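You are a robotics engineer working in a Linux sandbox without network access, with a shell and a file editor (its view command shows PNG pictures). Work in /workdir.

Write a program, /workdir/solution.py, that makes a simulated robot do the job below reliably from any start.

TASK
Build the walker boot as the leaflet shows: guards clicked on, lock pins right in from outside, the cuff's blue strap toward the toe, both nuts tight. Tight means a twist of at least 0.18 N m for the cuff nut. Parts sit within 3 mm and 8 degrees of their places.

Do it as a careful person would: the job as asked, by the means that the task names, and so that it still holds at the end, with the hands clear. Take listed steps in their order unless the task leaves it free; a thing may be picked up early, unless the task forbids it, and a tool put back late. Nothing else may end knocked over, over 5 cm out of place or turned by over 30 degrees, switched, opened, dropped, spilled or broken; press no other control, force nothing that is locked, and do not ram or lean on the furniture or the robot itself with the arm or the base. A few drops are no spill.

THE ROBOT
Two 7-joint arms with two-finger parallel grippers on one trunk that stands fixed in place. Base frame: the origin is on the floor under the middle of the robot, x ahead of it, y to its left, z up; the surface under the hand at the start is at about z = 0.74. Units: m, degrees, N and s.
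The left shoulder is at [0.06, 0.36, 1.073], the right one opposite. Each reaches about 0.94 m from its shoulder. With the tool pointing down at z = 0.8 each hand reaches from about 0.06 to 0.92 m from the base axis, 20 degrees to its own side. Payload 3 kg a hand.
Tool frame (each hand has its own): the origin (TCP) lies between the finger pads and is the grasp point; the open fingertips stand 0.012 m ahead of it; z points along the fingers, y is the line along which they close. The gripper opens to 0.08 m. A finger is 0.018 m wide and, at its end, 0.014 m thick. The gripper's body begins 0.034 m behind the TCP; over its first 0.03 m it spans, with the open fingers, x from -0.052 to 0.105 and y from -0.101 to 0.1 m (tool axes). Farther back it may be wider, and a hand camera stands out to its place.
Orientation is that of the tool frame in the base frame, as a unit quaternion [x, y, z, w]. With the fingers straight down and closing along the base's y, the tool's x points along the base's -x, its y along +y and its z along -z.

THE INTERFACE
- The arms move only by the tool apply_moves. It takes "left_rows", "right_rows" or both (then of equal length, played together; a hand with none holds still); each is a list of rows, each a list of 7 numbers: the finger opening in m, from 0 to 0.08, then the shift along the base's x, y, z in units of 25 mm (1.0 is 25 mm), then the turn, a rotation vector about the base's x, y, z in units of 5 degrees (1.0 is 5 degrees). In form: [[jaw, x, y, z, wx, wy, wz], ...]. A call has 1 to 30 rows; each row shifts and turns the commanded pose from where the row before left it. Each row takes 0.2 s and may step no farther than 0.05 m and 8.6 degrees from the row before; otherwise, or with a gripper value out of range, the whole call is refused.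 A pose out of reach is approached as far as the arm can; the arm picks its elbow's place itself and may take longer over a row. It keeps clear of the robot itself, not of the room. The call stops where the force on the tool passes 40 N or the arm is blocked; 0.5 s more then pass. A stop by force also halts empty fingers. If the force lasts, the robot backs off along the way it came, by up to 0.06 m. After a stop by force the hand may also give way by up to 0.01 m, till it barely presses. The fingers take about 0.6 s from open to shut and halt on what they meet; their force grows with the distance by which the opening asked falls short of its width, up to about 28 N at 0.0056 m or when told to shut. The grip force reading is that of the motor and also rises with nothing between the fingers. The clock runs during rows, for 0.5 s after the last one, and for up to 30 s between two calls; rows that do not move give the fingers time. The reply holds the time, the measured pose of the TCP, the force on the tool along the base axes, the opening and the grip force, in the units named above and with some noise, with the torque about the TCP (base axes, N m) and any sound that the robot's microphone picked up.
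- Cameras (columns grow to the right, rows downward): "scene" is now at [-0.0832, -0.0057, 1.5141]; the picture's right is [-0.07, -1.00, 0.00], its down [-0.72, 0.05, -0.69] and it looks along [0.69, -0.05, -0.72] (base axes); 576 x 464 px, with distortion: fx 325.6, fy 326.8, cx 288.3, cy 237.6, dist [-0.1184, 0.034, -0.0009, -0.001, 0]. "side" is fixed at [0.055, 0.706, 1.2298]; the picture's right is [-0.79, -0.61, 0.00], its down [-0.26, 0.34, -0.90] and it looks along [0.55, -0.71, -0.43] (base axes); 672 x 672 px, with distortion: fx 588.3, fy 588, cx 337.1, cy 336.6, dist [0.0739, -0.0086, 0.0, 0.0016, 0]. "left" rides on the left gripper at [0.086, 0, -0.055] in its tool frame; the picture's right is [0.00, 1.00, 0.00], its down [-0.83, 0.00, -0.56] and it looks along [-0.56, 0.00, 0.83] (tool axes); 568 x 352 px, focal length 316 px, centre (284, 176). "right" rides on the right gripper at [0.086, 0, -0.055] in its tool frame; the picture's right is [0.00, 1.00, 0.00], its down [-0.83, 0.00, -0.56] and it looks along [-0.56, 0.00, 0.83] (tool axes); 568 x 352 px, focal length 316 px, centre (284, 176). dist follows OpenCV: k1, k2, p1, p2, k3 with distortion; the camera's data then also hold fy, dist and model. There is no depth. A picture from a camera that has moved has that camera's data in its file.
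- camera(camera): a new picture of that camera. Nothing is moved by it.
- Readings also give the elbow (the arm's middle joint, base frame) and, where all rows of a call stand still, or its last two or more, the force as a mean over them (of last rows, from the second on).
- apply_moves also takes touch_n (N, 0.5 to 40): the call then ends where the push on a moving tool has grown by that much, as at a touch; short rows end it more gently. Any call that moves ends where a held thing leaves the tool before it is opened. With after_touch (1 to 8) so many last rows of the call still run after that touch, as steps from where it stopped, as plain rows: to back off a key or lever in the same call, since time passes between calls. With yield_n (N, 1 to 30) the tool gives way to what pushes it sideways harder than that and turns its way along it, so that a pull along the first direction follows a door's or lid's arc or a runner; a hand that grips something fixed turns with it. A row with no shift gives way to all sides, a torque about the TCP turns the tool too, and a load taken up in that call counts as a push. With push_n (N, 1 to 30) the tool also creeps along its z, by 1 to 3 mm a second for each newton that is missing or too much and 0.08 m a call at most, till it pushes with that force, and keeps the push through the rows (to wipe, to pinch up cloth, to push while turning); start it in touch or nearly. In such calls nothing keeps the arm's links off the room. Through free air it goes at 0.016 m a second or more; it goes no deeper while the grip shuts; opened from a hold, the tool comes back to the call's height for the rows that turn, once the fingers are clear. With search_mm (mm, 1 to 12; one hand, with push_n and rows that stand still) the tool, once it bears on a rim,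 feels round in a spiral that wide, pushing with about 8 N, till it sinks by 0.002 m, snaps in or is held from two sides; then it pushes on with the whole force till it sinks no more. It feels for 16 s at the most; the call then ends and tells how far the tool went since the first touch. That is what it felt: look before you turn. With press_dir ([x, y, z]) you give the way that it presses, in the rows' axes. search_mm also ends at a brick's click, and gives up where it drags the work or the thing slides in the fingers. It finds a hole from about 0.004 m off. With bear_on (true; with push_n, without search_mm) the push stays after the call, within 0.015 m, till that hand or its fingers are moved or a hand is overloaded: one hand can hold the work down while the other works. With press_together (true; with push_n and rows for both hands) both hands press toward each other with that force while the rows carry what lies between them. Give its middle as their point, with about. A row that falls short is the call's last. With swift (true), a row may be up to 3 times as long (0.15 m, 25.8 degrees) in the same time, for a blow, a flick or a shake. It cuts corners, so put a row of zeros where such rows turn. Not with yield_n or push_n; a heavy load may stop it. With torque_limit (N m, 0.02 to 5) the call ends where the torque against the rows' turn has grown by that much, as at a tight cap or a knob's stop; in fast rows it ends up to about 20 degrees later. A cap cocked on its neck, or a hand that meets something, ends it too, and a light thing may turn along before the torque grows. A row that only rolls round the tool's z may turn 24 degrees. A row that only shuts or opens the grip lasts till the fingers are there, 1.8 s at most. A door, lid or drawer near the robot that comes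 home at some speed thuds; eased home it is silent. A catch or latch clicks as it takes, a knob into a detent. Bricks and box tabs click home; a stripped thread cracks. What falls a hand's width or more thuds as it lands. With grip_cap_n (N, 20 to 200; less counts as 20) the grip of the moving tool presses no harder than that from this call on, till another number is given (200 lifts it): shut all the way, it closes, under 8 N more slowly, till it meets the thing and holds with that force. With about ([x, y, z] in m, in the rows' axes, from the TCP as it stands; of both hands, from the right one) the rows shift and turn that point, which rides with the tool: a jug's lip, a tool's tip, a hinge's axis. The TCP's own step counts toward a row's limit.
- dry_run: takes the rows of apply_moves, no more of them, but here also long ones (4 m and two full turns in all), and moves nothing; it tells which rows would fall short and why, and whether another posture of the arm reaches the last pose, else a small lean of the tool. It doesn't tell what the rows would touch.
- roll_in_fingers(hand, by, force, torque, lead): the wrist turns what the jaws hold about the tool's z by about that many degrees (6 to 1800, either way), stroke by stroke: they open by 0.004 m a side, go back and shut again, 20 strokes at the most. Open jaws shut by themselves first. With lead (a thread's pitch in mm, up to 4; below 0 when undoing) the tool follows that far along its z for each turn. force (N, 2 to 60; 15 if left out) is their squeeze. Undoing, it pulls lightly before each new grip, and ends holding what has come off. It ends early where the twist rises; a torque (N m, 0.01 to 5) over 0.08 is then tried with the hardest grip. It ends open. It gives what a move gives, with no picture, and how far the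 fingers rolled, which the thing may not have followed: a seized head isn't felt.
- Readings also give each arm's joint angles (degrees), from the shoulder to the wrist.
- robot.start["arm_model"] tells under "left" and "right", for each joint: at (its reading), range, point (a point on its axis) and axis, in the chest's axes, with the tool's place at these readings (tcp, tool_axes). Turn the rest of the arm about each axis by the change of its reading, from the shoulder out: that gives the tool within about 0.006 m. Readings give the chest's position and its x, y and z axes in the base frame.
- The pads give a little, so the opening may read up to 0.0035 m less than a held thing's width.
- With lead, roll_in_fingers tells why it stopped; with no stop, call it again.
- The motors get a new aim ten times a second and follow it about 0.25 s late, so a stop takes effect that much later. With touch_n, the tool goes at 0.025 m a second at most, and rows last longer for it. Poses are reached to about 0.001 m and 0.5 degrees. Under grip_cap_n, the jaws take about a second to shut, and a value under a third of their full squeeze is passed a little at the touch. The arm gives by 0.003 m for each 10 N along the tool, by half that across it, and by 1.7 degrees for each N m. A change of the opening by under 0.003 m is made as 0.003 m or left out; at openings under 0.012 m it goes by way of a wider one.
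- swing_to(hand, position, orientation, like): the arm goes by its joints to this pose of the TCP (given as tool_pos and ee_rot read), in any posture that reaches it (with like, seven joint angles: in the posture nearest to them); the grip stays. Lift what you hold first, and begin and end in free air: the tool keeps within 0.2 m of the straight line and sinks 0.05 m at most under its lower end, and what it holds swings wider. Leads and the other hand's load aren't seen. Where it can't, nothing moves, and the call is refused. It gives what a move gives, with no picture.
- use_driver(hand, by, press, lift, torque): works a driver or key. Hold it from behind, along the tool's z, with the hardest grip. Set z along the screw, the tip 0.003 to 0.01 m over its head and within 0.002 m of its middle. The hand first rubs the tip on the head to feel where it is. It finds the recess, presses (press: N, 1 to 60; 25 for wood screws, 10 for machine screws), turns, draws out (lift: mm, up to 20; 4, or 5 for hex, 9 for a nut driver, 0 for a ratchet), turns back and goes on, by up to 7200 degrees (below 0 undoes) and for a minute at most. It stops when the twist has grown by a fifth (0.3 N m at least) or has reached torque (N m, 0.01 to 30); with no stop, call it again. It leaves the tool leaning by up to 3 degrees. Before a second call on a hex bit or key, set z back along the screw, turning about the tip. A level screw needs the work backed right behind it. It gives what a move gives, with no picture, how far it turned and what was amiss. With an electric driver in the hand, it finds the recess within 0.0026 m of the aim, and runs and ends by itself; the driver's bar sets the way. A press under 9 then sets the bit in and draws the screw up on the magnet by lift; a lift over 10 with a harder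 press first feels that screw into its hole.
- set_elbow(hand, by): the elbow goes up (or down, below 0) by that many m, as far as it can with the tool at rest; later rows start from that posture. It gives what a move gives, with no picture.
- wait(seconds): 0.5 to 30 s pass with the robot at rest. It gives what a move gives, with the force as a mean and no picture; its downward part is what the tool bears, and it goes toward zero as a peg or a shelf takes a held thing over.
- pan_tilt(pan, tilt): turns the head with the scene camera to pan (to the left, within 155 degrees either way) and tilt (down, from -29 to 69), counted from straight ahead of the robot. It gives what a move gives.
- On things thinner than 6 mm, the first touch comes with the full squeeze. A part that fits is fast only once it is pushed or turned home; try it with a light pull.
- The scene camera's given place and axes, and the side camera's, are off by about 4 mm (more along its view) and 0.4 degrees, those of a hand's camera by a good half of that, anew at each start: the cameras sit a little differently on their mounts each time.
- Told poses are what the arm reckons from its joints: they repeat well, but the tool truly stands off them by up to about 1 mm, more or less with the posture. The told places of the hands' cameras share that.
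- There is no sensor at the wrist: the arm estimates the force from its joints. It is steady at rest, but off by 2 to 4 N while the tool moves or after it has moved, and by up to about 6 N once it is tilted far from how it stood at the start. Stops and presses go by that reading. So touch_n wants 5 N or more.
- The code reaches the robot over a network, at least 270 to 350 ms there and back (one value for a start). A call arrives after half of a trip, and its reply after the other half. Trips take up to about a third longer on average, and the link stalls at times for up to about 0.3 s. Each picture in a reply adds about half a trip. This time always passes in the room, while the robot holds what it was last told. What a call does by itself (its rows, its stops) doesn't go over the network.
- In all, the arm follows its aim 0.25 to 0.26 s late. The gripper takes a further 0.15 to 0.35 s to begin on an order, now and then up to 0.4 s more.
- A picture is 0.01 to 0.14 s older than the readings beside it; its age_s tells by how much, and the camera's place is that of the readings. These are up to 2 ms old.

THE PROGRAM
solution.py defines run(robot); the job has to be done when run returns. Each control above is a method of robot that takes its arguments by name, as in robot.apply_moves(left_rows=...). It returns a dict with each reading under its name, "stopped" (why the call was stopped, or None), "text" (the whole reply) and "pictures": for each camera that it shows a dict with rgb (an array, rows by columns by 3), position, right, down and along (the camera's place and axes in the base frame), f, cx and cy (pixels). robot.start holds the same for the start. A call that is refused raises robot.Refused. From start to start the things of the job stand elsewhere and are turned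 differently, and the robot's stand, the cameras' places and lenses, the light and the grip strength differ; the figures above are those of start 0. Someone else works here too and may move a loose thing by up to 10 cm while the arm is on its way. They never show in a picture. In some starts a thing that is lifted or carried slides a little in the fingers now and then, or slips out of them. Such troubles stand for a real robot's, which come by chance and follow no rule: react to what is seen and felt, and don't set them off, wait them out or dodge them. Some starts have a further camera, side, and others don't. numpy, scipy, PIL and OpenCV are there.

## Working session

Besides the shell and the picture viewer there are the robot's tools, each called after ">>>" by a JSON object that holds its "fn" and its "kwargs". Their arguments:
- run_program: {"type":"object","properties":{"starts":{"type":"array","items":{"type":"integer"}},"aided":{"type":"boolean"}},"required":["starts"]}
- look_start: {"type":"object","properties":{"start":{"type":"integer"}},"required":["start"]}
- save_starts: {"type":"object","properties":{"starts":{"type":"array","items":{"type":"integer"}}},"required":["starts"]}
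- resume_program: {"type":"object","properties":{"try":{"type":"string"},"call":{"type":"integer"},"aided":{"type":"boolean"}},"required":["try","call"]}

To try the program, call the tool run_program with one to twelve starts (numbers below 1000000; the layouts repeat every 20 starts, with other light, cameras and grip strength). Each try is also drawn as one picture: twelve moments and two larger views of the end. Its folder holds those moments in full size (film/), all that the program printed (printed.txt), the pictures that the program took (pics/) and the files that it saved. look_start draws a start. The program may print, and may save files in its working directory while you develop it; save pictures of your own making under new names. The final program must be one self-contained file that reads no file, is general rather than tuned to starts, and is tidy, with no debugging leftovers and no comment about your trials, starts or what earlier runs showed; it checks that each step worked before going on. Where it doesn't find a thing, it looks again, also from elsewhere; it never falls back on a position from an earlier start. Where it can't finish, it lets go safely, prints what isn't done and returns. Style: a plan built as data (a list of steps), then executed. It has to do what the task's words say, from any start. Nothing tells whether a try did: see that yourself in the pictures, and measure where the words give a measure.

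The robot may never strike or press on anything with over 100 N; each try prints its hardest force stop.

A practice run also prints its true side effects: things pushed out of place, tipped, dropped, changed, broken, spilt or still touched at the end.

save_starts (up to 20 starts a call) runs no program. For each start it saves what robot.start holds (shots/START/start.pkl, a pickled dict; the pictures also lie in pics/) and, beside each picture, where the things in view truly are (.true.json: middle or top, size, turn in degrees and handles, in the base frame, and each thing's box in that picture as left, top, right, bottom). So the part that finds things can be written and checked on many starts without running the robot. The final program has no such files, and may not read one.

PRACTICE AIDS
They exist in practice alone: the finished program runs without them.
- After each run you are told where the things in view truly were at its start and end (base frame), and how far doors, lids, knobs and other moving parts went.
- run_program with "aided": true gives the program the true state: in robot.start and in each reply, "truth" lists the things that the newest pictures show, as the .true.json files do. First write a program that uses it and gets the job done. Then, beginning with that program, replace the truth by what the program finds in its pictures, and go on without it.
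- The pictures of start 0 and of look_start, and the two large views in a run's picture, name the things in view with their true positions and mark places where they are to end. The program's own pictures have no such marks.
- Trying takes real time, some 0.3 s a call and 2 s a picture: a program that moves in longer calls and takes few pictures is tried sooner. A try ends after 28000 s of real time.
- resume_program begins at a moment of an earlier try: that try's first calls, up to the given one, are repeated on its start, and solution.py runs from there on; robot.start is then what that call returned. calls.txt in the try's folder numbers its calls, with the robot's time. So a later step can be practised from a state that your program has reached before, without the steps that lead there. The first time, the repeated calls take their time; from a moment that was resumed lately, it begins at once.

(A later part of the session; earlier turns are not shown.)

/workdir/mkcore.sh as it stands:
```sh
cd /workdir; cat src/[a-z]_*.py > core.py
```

```bash
cd /workdir && ls && cat src/a_base.py src/b_shape.py
```

```text
chk.py
core.py
ex1.py
ex2.py
ex3.py
ex4.py
ex5.py
g1.pkl
g1.py
g2.pkl
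g2.py
geofit.py
hv.py
lib0.py
mkcore.sh
models_p.py
mont.py
pics
rect.py
runs
sh.py
shots
solution.py
src
start0
t1.py
tr.py
tr2.py
v
"""Builds the walker boot with two arms.

Lengths are in mm and angles in degrees, except in the calls to the robot.
A pose is a 4 x 4 matrix. The frame of a part is the one it has in the finished
boot: x across the boot, y toward the heel, z up.
"""
from dataclasses import dataclass, field

import cv2
import numpy as np
from scipy.spatial.transform import Rotation

X, Y, Z = np.eye(3)


# ---------------------------------------------------------------- poses

def unit(v):
    v = np.asarray(v, float)
    return v / np.maximum(np.linalg.norm(v, axis=-1, keepdims=True), 1e-12)


def pose(rotation=None, position=(0, 0, 0)):
    T = np.eye(4)
    if rotation is not None:
        T[:3, :3] = rotation
    T[:3, 3] = position
    return T


def shift(x=0.0, y=0.0, z=0.0):
    return pose(None, (x, y, z))


def turn(axis, angle):
    return pose(Rotation.from_rotvec(unit(axis) * angle, degrees=True).as_matrix())


def frame(position, y_axis, z_axis):
    """The pose at `position` with the given z, and y as near the given one as can be."""
    z = unit(z_axis)
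    x = unit(np.cross(y_axis, z))
    return pose(np.column_stack([x, np.cross(z, x), z]), position)


def inv(T):
    return pose(T[:3, :3].T, -T[:3, :3].T @ T[:3, 3])


def apply(T, points):
    return np.asarray(points, float) @ T[:3, :3].T + T[:3, 3]


def twist(v):
    """The pose of a shift v[:3] and a rotation vector v[3:]."""
    return pose(Rotation.from_rotvec(v[3:], degrees=True).as_matrix(), v[:3])


def untwist(T):
    return np.r_[T[:3, 3], Rotation.from_matrix(T[:3, :3]).as_rotvec(degrees=True)]


def gap(A, B):
    """Distance and angle between two poses."""
    v = untwist(inv(A) @ B)
    return float(np.linalg.norm(v[:3])), float(np.linalg.norm(v[3:]))


def angle_between(a, b):
    return float(np.degrees(np.arccos(np.clip(unit(a) @ unit(b), -1, 1))))


def heading(v):
    return float(np.degrees(np.arctan2(v[1], v[0])))


def wrap(angle):
    return (angle + 180) % 360 - 180


def raised(T, height):
    return shift(z=height) @ T


# ---------------------------------------------------------------- shapes

def arc(cx, cy, radius, start, end, pieces):
    a = np.radians(np.linspace(start, end, pieces + 1))
    return np.column_stack([cx + radius * np.cos(a), cy + radius * np.sin(a)])


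def circle(cx, cy, radius, pieces=24):
    return arc(cx, cy, radius, 0, 360, pieces)[:-1]


def rectangle(cx, cy, width, length, corner=0.0, pieces=4):
    points = []
    for k, (sx, sy) in enumerate([(1, 1), (-1, 1), (-1, -1), (1, -1)]):
        x, y = cx + sx * (width / 2 - corner), cy + sy * (length / 2 - corner)
        points.append(arc(x, y, corner, 90 * k, 90 * k + 90, pieces) if corner else [[x, y]])
    return np.vstack(points)


def spread(length, step):
    """Evenly spread shares of a length, at most `step` apart."""
    n = max(1, int(np.ceil(length / step - 0.01)))
    return (np.arange(n) + 0.5) / n


ALONG_X = frame((0, 0, 0), Z, X)  # outline in (y, z), drawn out along x


@dataclass
class Prism:
    """An anticlockwise outline drawn out from `low` to `high`; a flat one is a mark on a face."""
    outline: np.ndarray
    low: float
    high: float
    colour: str = ""
    frame: np.ndarray = field(default_factory=pose)
    rims: str = "both"  # which of its rims show as edges: both, high or low

    def rim(self, step):
        """Points along the outline, with its direction and outward normal at each."""
        sides = np.roll(self.outline, -1, 0) - self.outline
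        shares = [spread(length, step) for length in np.linalg.norm(sides, axis=1)]
        side = np.repeat(np.arange(len(sides)), [len(s) for s in shares])
        along = np.column_stack([unit(sides[side]), np.zeros(len(side))])
        return self.outline[side] + sides[side] * np.concatenate(shares)[:, None], along, np.cross(along, Z)

    def edges(self, step):
        """Points on the edges: place, direction, the two faces' normals, and whether it is a crease."""
        xy, along, out = self.rim(step)
        rows = []
        for name, z, up in (("high", self.high, Z), ("low", self.low, -Z)):
            if self.rims in ("both", name):
                cap = np.tile(up, (len(xy), 1))
                rows.append((np.column_stack([xy, np.full(len(xy), z)]), along, cap,
                             out if self.high > self.low else cap, np.ones(len(xy), bool)))
        after = self.rim(np.inf)[2]
        before = np.roll(after, 1, 0)
        for share in spread(self.high - self.low, step) if self.high > self.low else ():
            z = np.full(len(after), self.low + (self.high - self.low) * share)
            rows.append((np.column_stack([self.outline, z]), np.tile(Z, (len(z), 1)), before, after,
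                         (before * after).sum(1) < 0.6))
        p, t, n1, n2, crease = (np.concatenate(c) for c in zip(*rows))
        R = self.frame[:3, :3].T
        return apply(self.frame, p), t @ R, n1 @ R, n2 @ R, crease

    def skin(self, step):
        """Points spread over the faces, and their normals."""
        lo, hi = self.outline.min(0), self.outline.max(0)
        axes = [lo[k] + (hi[k] - lo[k]) * spread(hi[k] - lo[k], step) for k in (0, 1)]
        xy = np.stack(np.meshgrid(*axes), -1).reshape(-1, 2)
        xy = xy[self.covers(xy)]
        rim, _, out = self.rim(step)
        layers = [(xy, self.high, np.tile(Z, (len(xy), 1))), (xy, self.low, np.tile(-Z, (len(xy), 1)))]
        layers += [(rim, self.low + (self.high - self.low) * s, out) for s in spread(self.high - self.low, step)]
        points = np.vstack([np.column_stack([p, np.full(len(p), z)]) for p, z, _ in layers])
        return apply(self.frame, points), np.vstack([n for _, _, n in layers]) @ self.frame[:3, :3].T

    def covers(self, xy):
        a, b = self.outline, np.roll(self.outline, -1, 0)
        x, y = xy[:, :1], xy[:, 1:2]
        straddles = (a[:, 1] > y) != (b[:, 1] > y)
        rise = np.where(a[:, 1] == b[:, 1], 1.0, b[:, 1] - a[:, 1])
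        return (straddles & (x < a[:, 0] + (y - a[:, 1]) * (b[:, 0] - a[:, 0]) / rise)).sum(1) % 2 == 1

    def hides(self, points, eye):
        """Which points this prism hides from the eye."""
        hidden = np.zeros(len(points), bool)
        if self.high <= self.low:
            return hidden
        back = inv(self.frame)
        p = apply(back, points)
        d = apply(back, eye) - p
        d[np.abs(d) < 1e-9] = 1e-9
        lo, hi = np.r_[self.outline.min(0), self.low], np.r_[self.outline.max(0), self.high]
        t0, t1 = (lo - p) / d, (hi - p) / d
        near = np.flatnonzero(np.maximum(np.minimum(t0, t1).max(1), 0) < np.minimum(np.maximum(t0, t1).min(1), 1))
        if not len(near):
            return hidden
        p, d = p[near], d[near]
        a, e = self.outline, np.roll(self.outline, -1, 0) - self.outline
        det = d[:, :1] * e[:, 1] - d[:, 1:2] * e[:, 0]
        det[np.abs(det) < 1e-12] = 1e-12
        wx, wy = a[:, 0] - p[:, :1], a[:, 1] - p[:, 1:2]
        t, s = (wx * e[:, 1] - wy * e[:, 0]) / det, (wx * d[:, 1:2] - wy * d[:, :1]) / det
        z = p[:, 2:] + t * d[:, 2:]
        hit = ((t > 0) & (t < 1) & (s >= 0) & (s <= 1) & (z > self.low) & (z < self.high)).any(1)
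        for level in (self.low, self.high):
            t = (level - p[:, 2]) / d[:, 2]
            hit |= (t > 0) & (t < 1) & self.covers(p[:, :2] + t[:, None] * d[:, :2])
        hidden[near] = hit
        return hidden


def mark(outline, level, facing=1, at=None):
    return Prism(outline, level, level, "", pose() if at is None else at, "high" if facing > 0 else "low")


class Shape:
    """A thing as a set of prisms, with points along its edges and over its faces."""

    def __init__(self, prisms, step=2.5):
        self.prisms = prisms
        columns = zip(*(p.edges(step) for p in prisms))
        self.points, self.tangents, self.normal1, self.normal2, self.crease = map(np.concatenate, columns)
        skins = [(*p.skin(2 * step), p.colour) for p in prisms if p.high > p.low]
        self.skin, self.skin_normal = (np.vstack([s[k] for s in skins]) for k in (0, 1))
        self.skin_colour = np.concatenate([np.full(len(s[0]), s[2]) for s in skins])
        self.cloud = np.vstack([self.points[self.crease], self.skin])
        self.middle = (self.points.min(0) + self.points.max(0)) / 2
        self.radius = np.linalg.norm(self.points - self.middle, axis=1).max()

    def hides(self, points, eye):
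        hidden = np.zeros(len(points), bool)
        ray = unit(eye - points)
        if len(points) and np.linalg.norm(np.cross(self.middle - points, ray), axis=1).min() < self.radius:
            for prism in self.prisms:
                hidden |= prism.hides(points, eye)
        return hidden

    def seen_from(self, eye):
        """Indices of the edge points that show from the eye."""
        ray = unit(eye - self.points)
        front1, front2 = (self.normal1 * ray).sum(1), (self.normal2 * ray).sum(1)
        shows = np.where(self.crease, np.maximum(front1, front2) > 0.12, (front1 > 0) != (front2 > 0))
        i = np.flatnonzero(shows)
        lifted = self.points[i] + 0.2 * unit(self.normal1[i] + self.normal2[i]) + 0.3 * ray[i]
        return i[~self.hides(lifted, eye)]

    def faces_seen_from(self, eye):
        """Indices of the face points that show from the eye."""
        i = np.flatnonzero((self.skin_normal * unit(eye - self.skin)).sum(1) > 0.3)
        return i[~self.hides(self.skin[i] + 0.3 * self.skin_normal[i], eye)]
```

```bash
cd /workdir && cat src/c_models.py src/d_vision.py src/e_arm.py t1.py
```

```text
# ---------------------------------------------------------------- the parts' shapes

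TABLE = 740.0  # height of the table's top
BOARD = 8.0  # thickness of the two boards
BED = 28.0  # height of the sole's top
HEEL_Y, TOE_Y = 90.0, -82.0  # centres of the sole's two round ends
TOWER_X, TOWER_Y, TOWER_TOP, TOWER_WIDTH = 56.0, 78.0, 66.0, 21.4
PIN_Z = 50.0
BAR_LENGTH, STUD_TIP = 160.0, 178.0
SIDES = (-1, 1)


def sole_shape():
    def outline(heel, toe):
        a = np.degrees(np.arcsin((toe - heel) / (HEEL_Y - TOE_Y)))
        return np.vstack([arc(0, HEEL_Y, heel, a, 180 - a, 16), arc(0, TOE_Y, toe, 180 - a, 360 + a, 16)])

    prisms = [Prism(outline(51.8, 58.0), 6, 27.1, "dark", rims="high"), mark(outline(39.0, 45.1), 28.3)]
    prisms += [Prism(rectangle(0, y, 18, 30, 4, 3), 27.1, 30.6, "grey", rims="high") for y in (94, -49)]
    for s in SIDES:
        x = s * TOWER_X
        prisms += [Prism(rectangle(x, TOWER_Y, TOWER_WIDTH, 47.5), 18.6, TOWER_TOP, "dark"),
                   mark(rectangle(x, TOWER_Y, 8.6, 32.5), TOWER_TOP)]
        prisms += [mark(circle(TOWER_Y, PIN_Z, 3.2, 12), x + f * TOWER_WIDTH / 2, f, ALONG_X) for f in SIDES]
        prisms += [Prism(circle(s * px, py, 2.5, 8), 27.1, 35.5, "grey", rims="high")
                   for px, py in ((31, 124.2), (38.7, -117.3))]
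    return Shape(prisms)


def wedge_shape(colour, ramp, lip, keyed):
    body = np.vstack([arc(0, 4.1, 28.05, 0, 180, 16), [[-28.05, ramp], [28.05, ramp]]])
    slope = np.array([[lip, 0], [ramp, 0], [ramp, 10.3], [lip, 1.1]])
    prisms = [Prism(body, 0, 10.3, colour), Prism(slope, -28.05, 28.05, colour, ALONG_X)]
    if keyed:
        prisms.append(Prism(rectangle(0, 0, 17.6, 29.4, 4, 3), 10.3, 13.2, colour, rims="high"))
    return Shape(prisms)


def guard_shape(outer, cut, height, toward):
    inner = outer - 12.1
    a, b = np.degrees(np.arcsin([cut / outer, cut / inner]))
    band = np.vstack([arc(0, 0, outer, a, 180 - a, 14), arc(0, 0, inner, 180 - b, b, 14)])
    return Shape([Prism(toward * band, 0, height, "grey")])


def upright_shape():
    prisms = [Prism(rectangle(0, 0, 7.8, 31.8), 1.2, BAR_LENGTH, "grey"),
              Prism(circle(0, 0, 2.95, 10), BAR_LENGTH, STUD_TIP - 1.2, "grey", rims="high"),
              Prism(circle(0, 72, 22.9, 32), -6, 6, "grey", ALONG_X)]
    for f in SIDES:
        prisms += [mark(circle(0, 72, 18.1, 32), 8 * f, f, ALONG_X), mark(circle(0, 72, 4.4, 12), 8 * f, f, ALONG_X),
                   mark(circle(0, 22, 3.5, 12), 3.9 * f, f, ALONG_X)]
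    return Shape(prisms)


def pin_shape():
    return Shape([Prism(arc(0, 0, 9.6, 22.5, 337.5, 7), -14, -0.8, "red", ALONG_X),
                  Prism(circle(0, 0, 2.9, 10), -0.8, 22, "grey", ALONG_X, "high")], 1.5)


def nut_shape():
    return Shape([Prism(circle(0, 0, 12.5), 7, 18.8, "red"), mark(circle(0, 0, 3.4, 12), 18.8),
                  Prism(circle(0, 0, 6.7, 12), 0, 7, "grey", rims="low"), mark(circle(0, 0, 3.2, 12), 0, -1)], 1.5)


def cuff_shape():
    def ring(outer, inner, start, end):
        return np.vstack([arc(0, 0, outer, start, end, 22), arc(0, 0, inner, end, start, 22)])

    prisms = [Prism(ring(49.9, 44, -18.8, 198.8), 0, 39.8, "dark"), Prism(ring(49.9, 44, 198.8, 341.2), 0, 31.7, "blue"),
              Prism(ring(44, 42, -14, 194), 2.2, 37.7, "grey")]
    for s in SIDES:
        hole = circle(s * TOWER_X, 0, 4, 12)
        prisms += [Prism(rectangle(s * 56.5, 0, 24.8, 27.8, 3.8, 3), 40, 44.8, "dark"),
                   mark(hole, 44.8), mark(hole, 40, -1)]
    return Shape(prisms)


def board_shape():
    return Shape([Prism(rectangle(0, 0, 268, 270), 0, BOARD, "wood", rims="high")], 5)


# ---------------------------------------------------------------- seeing

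COLOURS = {  # log(red / green), log(blue / green) against the table's white, and how far they may be off
    "grey": (0.0, 0.02, 0.13), "dark": (0.0, 0.02, 0.2), "wood": (0.22, -0.34, 0.16), "blue": (-0.45, 0.48, 0.3),
    "green": (-0.48, -0.5, 0.27), "yellow": (0.17, -0.9, 0.3), "red": (1.1, 0.0, 0.5)}


def sample(image, uv, method=cv2.INTER_LINEAR):
    return cv2.remap(image, uv[..., 0].astype(np.float32), uv[..., 1].astype(np.float32), method)


def white_of(rgb):
    """The colour of the table in a picture that shows much of it."""
    pixels = cv2.resize(rgb, None, fx=0.25, fy=0.25, interpolation=cv2.INTER_AREA).reshape(-1, 3) + 1.0
    pixels = pixels[pixels.min(1) > np.percentile(pixels.min(1), 50)]
    tint = np.log(pixels[:, [0, 2]] / pixels[:, 1:2])
    crowd = (np.abs(tint[::8, None] - tint[None]).max(2) < 0.02).sum(1)
    return np.median(pixels[np.abs(tint - tint[::8][crowd.argmax()]).max(1) < 0.03], 0)


class View:
    """A picture and its camera; `hand` is the shape and pose of the fingers in front of it."""

    def __init__(self, picture, mount=None, white=None, hand=None):
        rgb, self.f = picture["rgb"], picture["f"]
        self.centre = np.array([picture["cx"], picture["cy"]]) - 0.5
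        if "dist" in picture:
            lens = np.array([[self.f, 0, self.centre[0]], [0, picture["fy"], self.centre[1]], [0, 0, 1]])
            rgb = cv2.undistort(rgb, lens, np.array(picture["dist"]), None, lens * [[1] * 3, [1, self.f / picture["fy"], 1], [1] * 3])
        self.pose = frame(np.array(picture["position"]) * 1000, picture["down"], picture["along"])
        if mount is not None:
            self.pose = self.pose @ mount
        self.white = white_of(rgb) if white is None else white
        self.image = cv2.GaussianBlur(np.sqrt(rgb.astype(np.float32) * 128), (0, 0), 0.55)
        self.size = np.array(rgb.shape[1::-1])
        self.hand = [hand] if hand else []
        self.rgb = rgb
        self._likeness = {}

    def pixels(self, local):
        return self.f * local[..., :2] / np.maximum(local[..., 2:], 1.0) + self.centre

    def shows(self, points, camera, blockers, border=2):
        """Which of these points lie in the picture with nothing in front of them."""
        local = apply(inv(camera), points)
        uv = self.pixels(local)
        ok = (local[:, 2] > 30) & (uv > border).all(1) & (uv < self.size - 1 - border).all(1)
        for shape, T in self.hand + blockers:
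            back = inv(T)
            ok[ok] = ~shape.hides(apply(back, points[ok]), apply(back, camera[:3, 3]))
        return ok

    def likeness(self, colour):
        """For each pixel, how well it has that colour, from 0 to 1."""
        if colour not in self._likeness:
            rgb = (cv2.GaussianBlur(self.rgb.astype(np.float32), (0, 0), 0.8) + 6) / (self.white + 6).astype(np.float32)
            a, b, tolerance = COLOURS[colour]
            off = np.hypot(np.log(rgb[..., 0] / rgb[..., 1]) - a, np.log(rgb[..., 2] / rgb[..., 1]) - b)
            like = np.clip(2 - 1.3 * off / tolerance, 0, 1)
            if colour == "dark":
                like *= np.clip((0.85 - rgb[..., 1]) / 0.2, 0, 1)
            self._likeness[colour] = like.astype(np.float32)
        return self._likeness[colour]

    def edges_near(self, shape, T, camera, blockers, reach):
        """Looks across each visible edge point of a shape for the picture's edge.

        Gives the points, the edge's normal in the picture, the pixel found and a weight (0 for none).
        """
        M = inv(camera) @ T
        i = shape.seen_from(inv(M)[:3, 3])
        i = i[self.shows(apply(T, shape.points[i]), camera, blockers)]
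        local = apply(M, shape.points[i])
        uv = self.pixels(local)
        along = self.pixels(local + shape.tangents[i] @ M[:3, :3].T) - uv
        keep = np.linalg.norm(along, axis=1) > 0.2 * self.f / local[:, 2]
        i, uv, along = i[keep], uv[keep], unit(along[keep])
        normal = along[:, ::-1] * [1, -1]
        if not len(i):
            return shape.points[i], normal, uv, np.zeros(0)
        steps = np.arange(-reach - 1, reach + 1.01, 0.5)
        line = uv[:, None] + normal[:, None] * steps[None, :, None]
        lines = [sample(self.image, line + side * along[:, None], cv2.INTER_CUBIC) for side in (-1.2, 0, 1.2)]
        mean = sum(lines) / 3
        slope = np.linalg.norm(mean[:, 2:] - mean[:, :-2], axis=2)
        skew = np.linalg.norm(lines[2] - lines[0], axis=2)[:, 2:-2] / 2.4
        inside = ((line > 1) & (line < self.size - 2)).all(2)[:, 2:-2]
        top = slope[:, 1:-1]
        peak = (top >= slope[:, :-2]) & (top > slope[:, 2:]) & (top > 2.5) & (skew < 0.5 * top) & inside
        merit = peak * np.sqrt(np.minimum(top, 30)) * np.exp(-0.5 * (steps[2:-2] / (0.8 * reach)) ** 2)
        row, j = np.arange(len(i)), merit.argmax(1)
        a, b, c = slope[row, j], slope[row, j + 1], slope[row, j + 2]
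        offset = steps[j + 2] + np.clip(0.25 * (a - c) / np.minimum(a - 2 * b + c, -1e-6), -0.5, 0.5)
        return shape.points[i], normal, uv + normal * offset[:, None], peak[row, j] * np.clip(b / 12, 0, 1)


@dataclass(eq=False)
class Slack:
    """The freedom of a pose in a fit: a shift and a turn about `pivot`, each likely within its sigma."""
    sigma: tuple
    pivot: np.ndarray = field(default_factory=pose)
    value: np.ndarray = field(default_factory=lambda: np.zeros(6))

    def motion(self):
        return self.pivot @ twist(self.value) @ inv(self.pivot)


@dataclass(eq=False)
class Match:
    """A shape being fitted to pictures; `share` is how much of its visible edges were found."""
    shape: Shape
    guess: np.ndarray
    sigma: tuple
    pivot: np.ndarray = None
    share: float = 0.0
    count: int = 0

    def __post_init__(self):
        middle = shift(*apply(self.guess, self.shape.middle))
        self.slack = Slack(self.sigma, middle if self.pivot is None else self.pivot)

    @property
    def pose(self):
        return self.slack.motion() @ self.guess


def fit(matches, views, blockers=(), reaches=(6, 4, 3, 2, 2), cameras=None):
    """Moves the matches, and the cameras that have a slack, till the shapes' edges lie on the pictures' edges."""
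    cameras = cameras or {}
    slacks = list(dict.fromkeys([m.slack for m in matches] + list(cameras.values())))
    columns = {s: slice(6 * k, 6 * k + 6) for k, s in enumerate(slacks)}
    firmness = 1 / np.concatenate([s.sigma for s in slacks]) ** 2
    for reach in reaches:
        slopes, misses, weights, owners = [], [], [], []
        for view in views:
            camera = view.pose @ cameras[view].motion() if view in cameras else view.pose
            for k, m in enumerate(matches):
                others = list(blockers) + [(o.shape, o.pose) for o in matches if o is not m]
                points, normal, found, weight = view.edges_near(m.shape, m.pose, camera, others, reach)
                world = apply(m.pose, points)
                local = apply(inv(camera), world)
                pull = view.f / local[:, 2:] * np.column_stack([normal, -(normal * local[:, :2]).sum(1) / local[:, 2]])
                J = np.zeros((len(points), len(firmness)))
                pivot = m.slack.pivot
                turned = pull @ camera[:3, :3].T @ pivot[:3, :3]
                arm = apply(inv(pivot), world) - m.slack.value[:3]
                J[:, columns[m.slack]] = np.hstack([turned, np.radians(np.cross(arm, turned))])
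                if view in cameras:
                    J[:, columns[cameras[view]]] = -np.hstack([pull, np.radians(np.cross(local, pull))])
                slopes.append(J)
                misses.append(((view.pixels(local) - found) * normal).sum(1))
                weights.append(weight)
                owners.append(np.full(len(points), k))
        J, miss, weight, owner = np.vstack(slopes), *map(np.concatenate, (misses, weights, owners))
        value, step = np.concatenate([s.value for s in slacks]), np.zeros(len(firmness))
        for width in np.linspace(reach, max(0.7, reach / 3), 6):
            w = weight / (1 + ((miss + J @ step) / width) ** 2) ** 2
            step = -np.linalg.solve(J.T @ (J * w[:, None]) + np.diag(firmness), J.T @ (w * miss) + firmness * value)
        for s in slacks:
            s.value = s.value + step[columns[s]]
    hit = (weight > 0) & (np.abs(miss + J @ step) < 0.9)
    for k, m in enumerate(matches):
        m.count = int((owner == k).sum())
        m.share = float(hit[owner == k].sum() / (m.count + 5))


def colour_share(shape, T, views, blockers=()):
    """How much of a shape's visible faces have their colour in the pictures (the worst colour counts half)."""
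    found = {}
    for view in views:
        i = shape.faces_seen_from(apply(inv(T), view.pose[:3, 3]))
        i = i[view.shows(apply(T, shape.skin[i]), view.pose, list(blockers))]
        for colour in set(shape.skin_colour[i]):
            uv = view.pixels(apply(inv(view.pose) @ T, shape.skin[i[shape.skin_colour[i] == colour]]))
            found.setdefault(colour, []).extend(sample(view.likeness(colour), uv[None])[0])
    if not found:
        return 0.0
    vivid = [np.mean(v) for colour, v in found.items() if colour not in ("grey", "dark") and len(v) > 5]
    overall = np.mean(np.concatenate(list(found.values())))
    return float((overall + min(vivid + [overall])) / 2)


def search(shape, rest, view, area, yaws, keep):
    """The likeliest poses of a shape that lies as `rest` does, anywhere in `area` (x0, x1, y0, y1).

    The picture is redrawn from above at the heights of the shape's edges, and the
    shape's outline and colours are slid over it at each yaw.
    """
    cell = float(np.clip(shape.radius / 28, 1.0, 3.0))
    pad = int(shape.radius / cell) + 2
    xs, ys = (np.arange(lo - pad * cell, hi + pad * cell, cell) for lo, hi in (area[:2], area[2:]))
    rest = shift(*-apply(rest, shape.middle)[:2]) @ rest
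    eye = apply(inv(rest), [0, 0, rest[2, 3] + 2000])
    edge = shape.seen_from(eye)
    edge = edge[np.abs(shape.tangents[edge] @ rest[2, :3]) < 0.6]
    edge = edge[np.linspace(0, len(edge) - 1, 90).astype(int)]
    face = shape.faces_seen_from(eye)
    face = face[np.linspace(0, len(face) - 1, 30).astype(int)]
    points = apply(rest, np.vstack([shape.points[edge], shape.skin[face]]))
    directions = shape.tangents[edge] @ rest[:3, :3].T
    slant = np.degrees(np.arctan2(directions[:, 1], directions[:, 0])) + 90
    top = points[:, 2].max()
    levels = top - np.round((top - points[:, 2]) / 6) * 6
    layers = {}

    def layer(level, kind):
        if level not in layers:
            grid = np.stack([*np.meshgrid(xs, ys, indexing="ij"), np.full((len(xs), len(ys)), level)], -1)
            uv = view.pixels(apply(inv(view.pose), grid))
            image = cv2.GaussianBlur(sample(view.image, uv), (0, 0), 0.7)
            gx, gy = cv2.Sobel(image, -1, 0, 1) / 8, cv2.Sobel(image, -1, 1, 0) / 8
            a, b = (gx * gx - gy * gy).sum(2), 2 * (gx * gy).sum(2)
            size = np.hypot(a, b) + 1e-6
            inside = cv2.erode(((uv > 0) & (uv < view.size - 1)).all(2).astype(np.float32), np.ones((5, 5)))
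            strength = inside * size / (size + 16)
            layers[level] = {"uv": uv, "a": a / size, "b": b / size, "strength": strength}
        maps = layers[level]
        if kind not in maps:
            if isinstance(kind, str):
                maps[kind] = sample(view.likeness(kind), maps["uv"]) * np.float32(0.4 / len(face))
            else:
                twice = np.radians(kind * 30.0)
                agree = np.maximum(0, maps["a"] * float(np.cos(twice)) + maps["b"] * float(np.sin(twice))) ** 2
                near = cv2.dilate(agree * maps["strength"], np.ones((3, 3)))
                maps[kind] = cv2.GaussianBlur(near, (0, 0), 0.8) * np.float32(0.6 / len(edge))
        return maps[kind]

    nx, ny = len(xs) - 2 * pad, len(ys) - 2 * pad
    peaks = []
    for yaw in yaws:
        offsets = pad + np.round(apply(turn(Z, yaw), points)[:, :2] / cell).astype(int)
        kinds = [*(np.round((slant + yaw) / 15).astype(int) % 12), *shape.skin_colour[face]]
        score = np.zeros((nx, ny), np.float32)
        for (i, j), level, kind in zip(offsets, levels, kinds):
            score += layer(level, kind)[i:i + nx, j:j + ny]
        i, j = np.nonzero((score >= cv2.dilate(score, np.ones((9, 9)))) & (score > 0.4))
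        peaks += [(score[i[k], j[k]], xs[i[k] + pad], ys[j[k] + pad], yaw) for k in np.argsort(-score[i, j])[:keep]]
    best = []
    for peak in sorted(peaks, reverse=True):
        if len(best) < keep and all(np.hypot(peak[1] - b[1], peak[2] - b[2]) > 8 * cell or abs(wrap(peak[3] - b[3])) > 25
                                    for b in best):
            best.append(peak)
    return [(float(score), shift(x, y) @ turn(Z, yaw) @ rest) for score, x, y, yaw in best]


# ---------------------------------------------------------------- the arms' joints

class Arm:
    """Kinematics of one arm; every method takes many postures at once."""
    REST = np.array([0.0, 0.0, 0.0, 120.0, 0.0, 60.0, -45.0])
    STIFF = np.array([0.2, 0.5, 1.5, 0.0, 0.3, 0.2, 0.02])

    def __init__(self, model, chest):
        self.at, self.range = np.array(model["at"]), np.array(model["range"])
        self.points = apply(chest, np.array(model["point"]) * 1000)
        self.axes = unit(np.array(model["axis"]) @ chest[:3, :3].T)
        self.tool = chest @ frame(np.array(model["tcp"]) * 1000, *model["tool_axes"][1:])

    def forward(self, q):
        """The tool's poses, and a point and the axis of each joint."""
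        T = np.tile(np.eye(4), (len(q), 1, 1))
        points, axes = np.zeros((len(q), 7, 3)), np.zeros((len(q), 7, 3))
        for j, (point, axis) in enumerate(zip(self.points, self.axes)):
            points[:, j], axes[:, j] = T[:, :3, :3] @ point + T[:, :3, 3], T[:, :3, :3] @ axis
            a = np.radians(q[:, j] - self.at[j])[:, None, None]
            K = np.cross(np.eye(3), axis)
            step = np.tile(np.eye(4), (len(q), 1, 1))
            step[:, :3, :3] += np.sin(a) * K + (1 - np.cos(a)) * (K @ K)
            step[:, :3, 3] = point - step[:, :3, :3] @ point
            T = T @ step
        return T @ self.tool, points, axes

    def strain(self, q):
        """How awkward postures are, and the slope of that."""
        low = np.maximum(0, 1 - (q - self.range[:, 0]) / 30)
        high = np.maximum(0, 1 - (self.range[:, 1] - q) / 30)
        off = (q - self.REST) / 60
        value = (self.STIFF * off ** 2 + 3 * (low ** 2 + high ** 2)).sum(1)
        return value, 2 * self.STIFF * off / 60 + 6 * (high - low) / 30

    def solve(self, targets, seeds=None, rounds=50):
        """Easy postures for the tool poses and their strain, which is infinite out of reach."""
        targets = np.asarray(targets)
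        if seeds is None:
            tries = [self.solve(targets, self.REST + [0, 0, 0, 0, 0, 0, roll], rounds) for roll in (-90, 90)]
            better = tries[0][1] <= tries[1][1]
            return np.where(better[:, None], tries[0][0], tries[1][0]), np.minimum(tries[0][1], tries[1][1])
        q = np.array(np.broadcast_to(seeds, (len(targets), 7)))
        for k in range(rounds + 1):
            T, points, axes = self.forward(q)
            miss = np.hstack([(targets[:, :3, 3] - T[:, :3, 3]) / 300,
                              Rotation.from_matrix(targets[:, :3, :3] @ T[:, :3, :3].transpose(0, 2, 1)).as_rotvec()])
            if k == rounds:
                break
            J = np.concatenate([np.cross(axes, T[:, None, :3, 3] - points) / 300, axes], 2).transpose(0, 2, 1)
            back = J.transpose(0, 2, 1) @ np.linalg.inv(J @ J.transpose(0, 2, 1) + 0.002 * np.eye(6))
            ease = -np.radians(150 * self.strain(q)[1])[..., None] * (k < rounds - 6)
            step = np.degrees(back @ (miss[..., None] - J @ ease) + ease)[..., 0]
            step /= np.maximum(1, np.abs(step).max(1, keepdims=True) / 20)
            q = np.clip(q + step, self.range[:, 0] + 5, self.range[:, 1] - 5)
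        reached = (np.linalg.norm(miss, axis=1) < 0.004) & (q[:, 3] > 42)
        return q, np.where(reached, self.strain(q)[0], np.inf)


from core import *
import pickle,json,time,sys
lay=turn(Y,90)
K={'boot sole':(sole_shape(),shift(z=740)),'long heel wedge':(wedge_shape('blue',-36.8,-61.8,1),shift(z=748)),'middle heel wedge':(wedge_shape('green',-27.9,-47,1),shift(z=748)),
'short heel wedge':(wedge_shape('yellow',-23.9,-42,0),shift(z=748)),'forefoot cushion':(Shape([Prism(rectangle(0,0,56.2,92,20.4,6),0,10,'grey')]),shift(z=748)),
'heel guard':(guard_shape(51.9,18,39.9,1),shift(z=748)),'toe guard':(guard_shape(57.9,11.8,25.9,-1),shift(z=748)),'boot upright':(upright_shape(),shift(z=764)@lay),
'lock pin':(pin_shape(),shift(z=757)),'cuff nut':(nut_shape(),shift(z=748)),'calf cuff':(cuff_shape(),shift(z=748)),'boot left board':(board_shape(),shift(z=740))}
res={}
for s in range(20):
    d=pickle.load(open(f'shots/{s}/start.pkl','rb'))
    for cam in('left','right'):
        v=View(d['pictures'][cam]); tr=json.load(open(f'shots/{s}/pics/000_{cam}.true.json'))['things']
        for n,(sh,rest) in K.items():
            T=[t for t in tr if t['name']==n]
            if not T or not all(b[0]>3 and b[1]>3 and b[2]<565 and b[3]<260 for b in[t['box'] for t in T]): continue
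            t0=time.time(); y=v.pose[1,3]
            c=search(sh,rest,v,(280,850,y-350,y+350),[0] if 'nut' in n else np.arange(0,360,6),4); t1=time.time()
            out=[]
            for sc,P in c:
                m=Match(sh,P,(10,10,4,4,4,10)); fit([m],[v],reaches=(4,3,2,2))
                mid=apply(m.pose,sh.middle); e=min(np.linalg.norm(mid[:2]-np.array(t['centre'][:2])*1000) for t in T)
                ye=min(abs(wrap(heading(m.pose[:3,0])-t['yaw'])) for t in T)
                ok=e<9 and (ye<6 or n in('boot upright','cuff nut','boot left board','forefoot cushion'))
                out.append((ok,sc,m.share,colour_share(sh,m.pose,[v])))
            res.setdefault(n,[]).append((s,out,t1-t0))
for n,l in res.items():
    g=np.array([max([o[1:] for o in out if o[0]],default=(0,0,0),key=lambda o:o[1]*o[2]) for s,out,t in l]); b=np.array([max([o[1:] for o in out if not o[0]],default=(0,0,0),key=lambda o:o[1]*o[2]) for s,out,t in l])
    print(n,len(l),'t %.2f'%np.mean([t for _,_,t in l]),'good min',g.min(0).round(2),'med',np.median(g,0).round(2),'bad max',b.max(0).round(2),'prod',(g[:,1]*g[:,2]).min().round(2),(b[:,1]*b[:,2]).max().round(2),[l[i][0] for i in range(len(l)) if g[i,1]*g[i,2]<=b[i,1]*b[i,2]])
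```

```bash
cd /workdir && sed -i "s/T=\[t for t in tr if t\['name'\]==n\]/T=[t for t in tr if t['name']==n and 'box' in t]/" t1.py && sh mkcore.sh && time python3 t1.py
```

```text
boot sole 4 t 0.15 good min [0.86 0.48 0.99] med [0.9  0.81 1.  ] bad max [0.81 0.36 0.94] prod 0.47 0.32 []
boot upright 7 t 0.11 good min [0.88 0.84 0.86] med [0.89 0.9  0.96] bad max [0.85 0.75 0.99] prod 0.77 0.74 []
lock pin 11 t 0.78 good min [0.72 0.54 0.71] med [0.79 0.61 0.82] bad max [0.82 0.53 0.83] prod 0.42 0.42 []
cuff nut 18 t 0.08 good min [0.79 0.84 0.74] med [0.85 0.93 0.83] bad max [0.62 0.54 0.49] prod 0.68 0.23 []
calf cuff 15 t 0.18 good min [0.78 0.81 0.46] med [0.88 0.85 0.61] bad max [0.73 0.68 0.59] prod 0.39 0.37 []
boot left board 2 t 0.10 good min [0.73 0.8  0.65] med [0.73 0.81 0.68] bad max [0 0 0] prod 0.53 0 []
short heel wedge 7 t 0.37 good min [0.86 0.82 0.93] med [0.9  0.86 0.98] bad max [0.65 0.55 0.93] prod 0.79 0.47 []
forefoot cushion 16 t 0.30 good min [0.8  0.87 0.92] med [0.88 0.94 0.96] bad max [0.86 0.7  1.  ] prod 0.82 0.62 []
heel guard 11 t 0.21 good min [0.89 0.8  0.72] med [0.91 0.86 0.87] bad max [0.91 0.78 1.  ] prod 0.66 0.73 [10]
toe guard 17 t 0.16 good min [0. 0. 0.] med [0.91 0.94 0.81] bad max [0.93 0.93 1.  ] prod 0.0 0.86 [0, 4, 10, 13]
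middle heel wedge 1 t 0.35 good min [0.71 0.86 0.92] med [0.71 0.86 0.92] bad max [0.63 0.31 0.7 ] prod 0.79 0.21 []
long heel wedge 4 t 0.26 good min [0.75 0.6  0.81] med [0.79 0.79 0.89] bad max [0.62 0.34 0.85] prod 0.48 0.29 []
real	0m35.007s
user	0m33.364s
sys	0m2.042s
```

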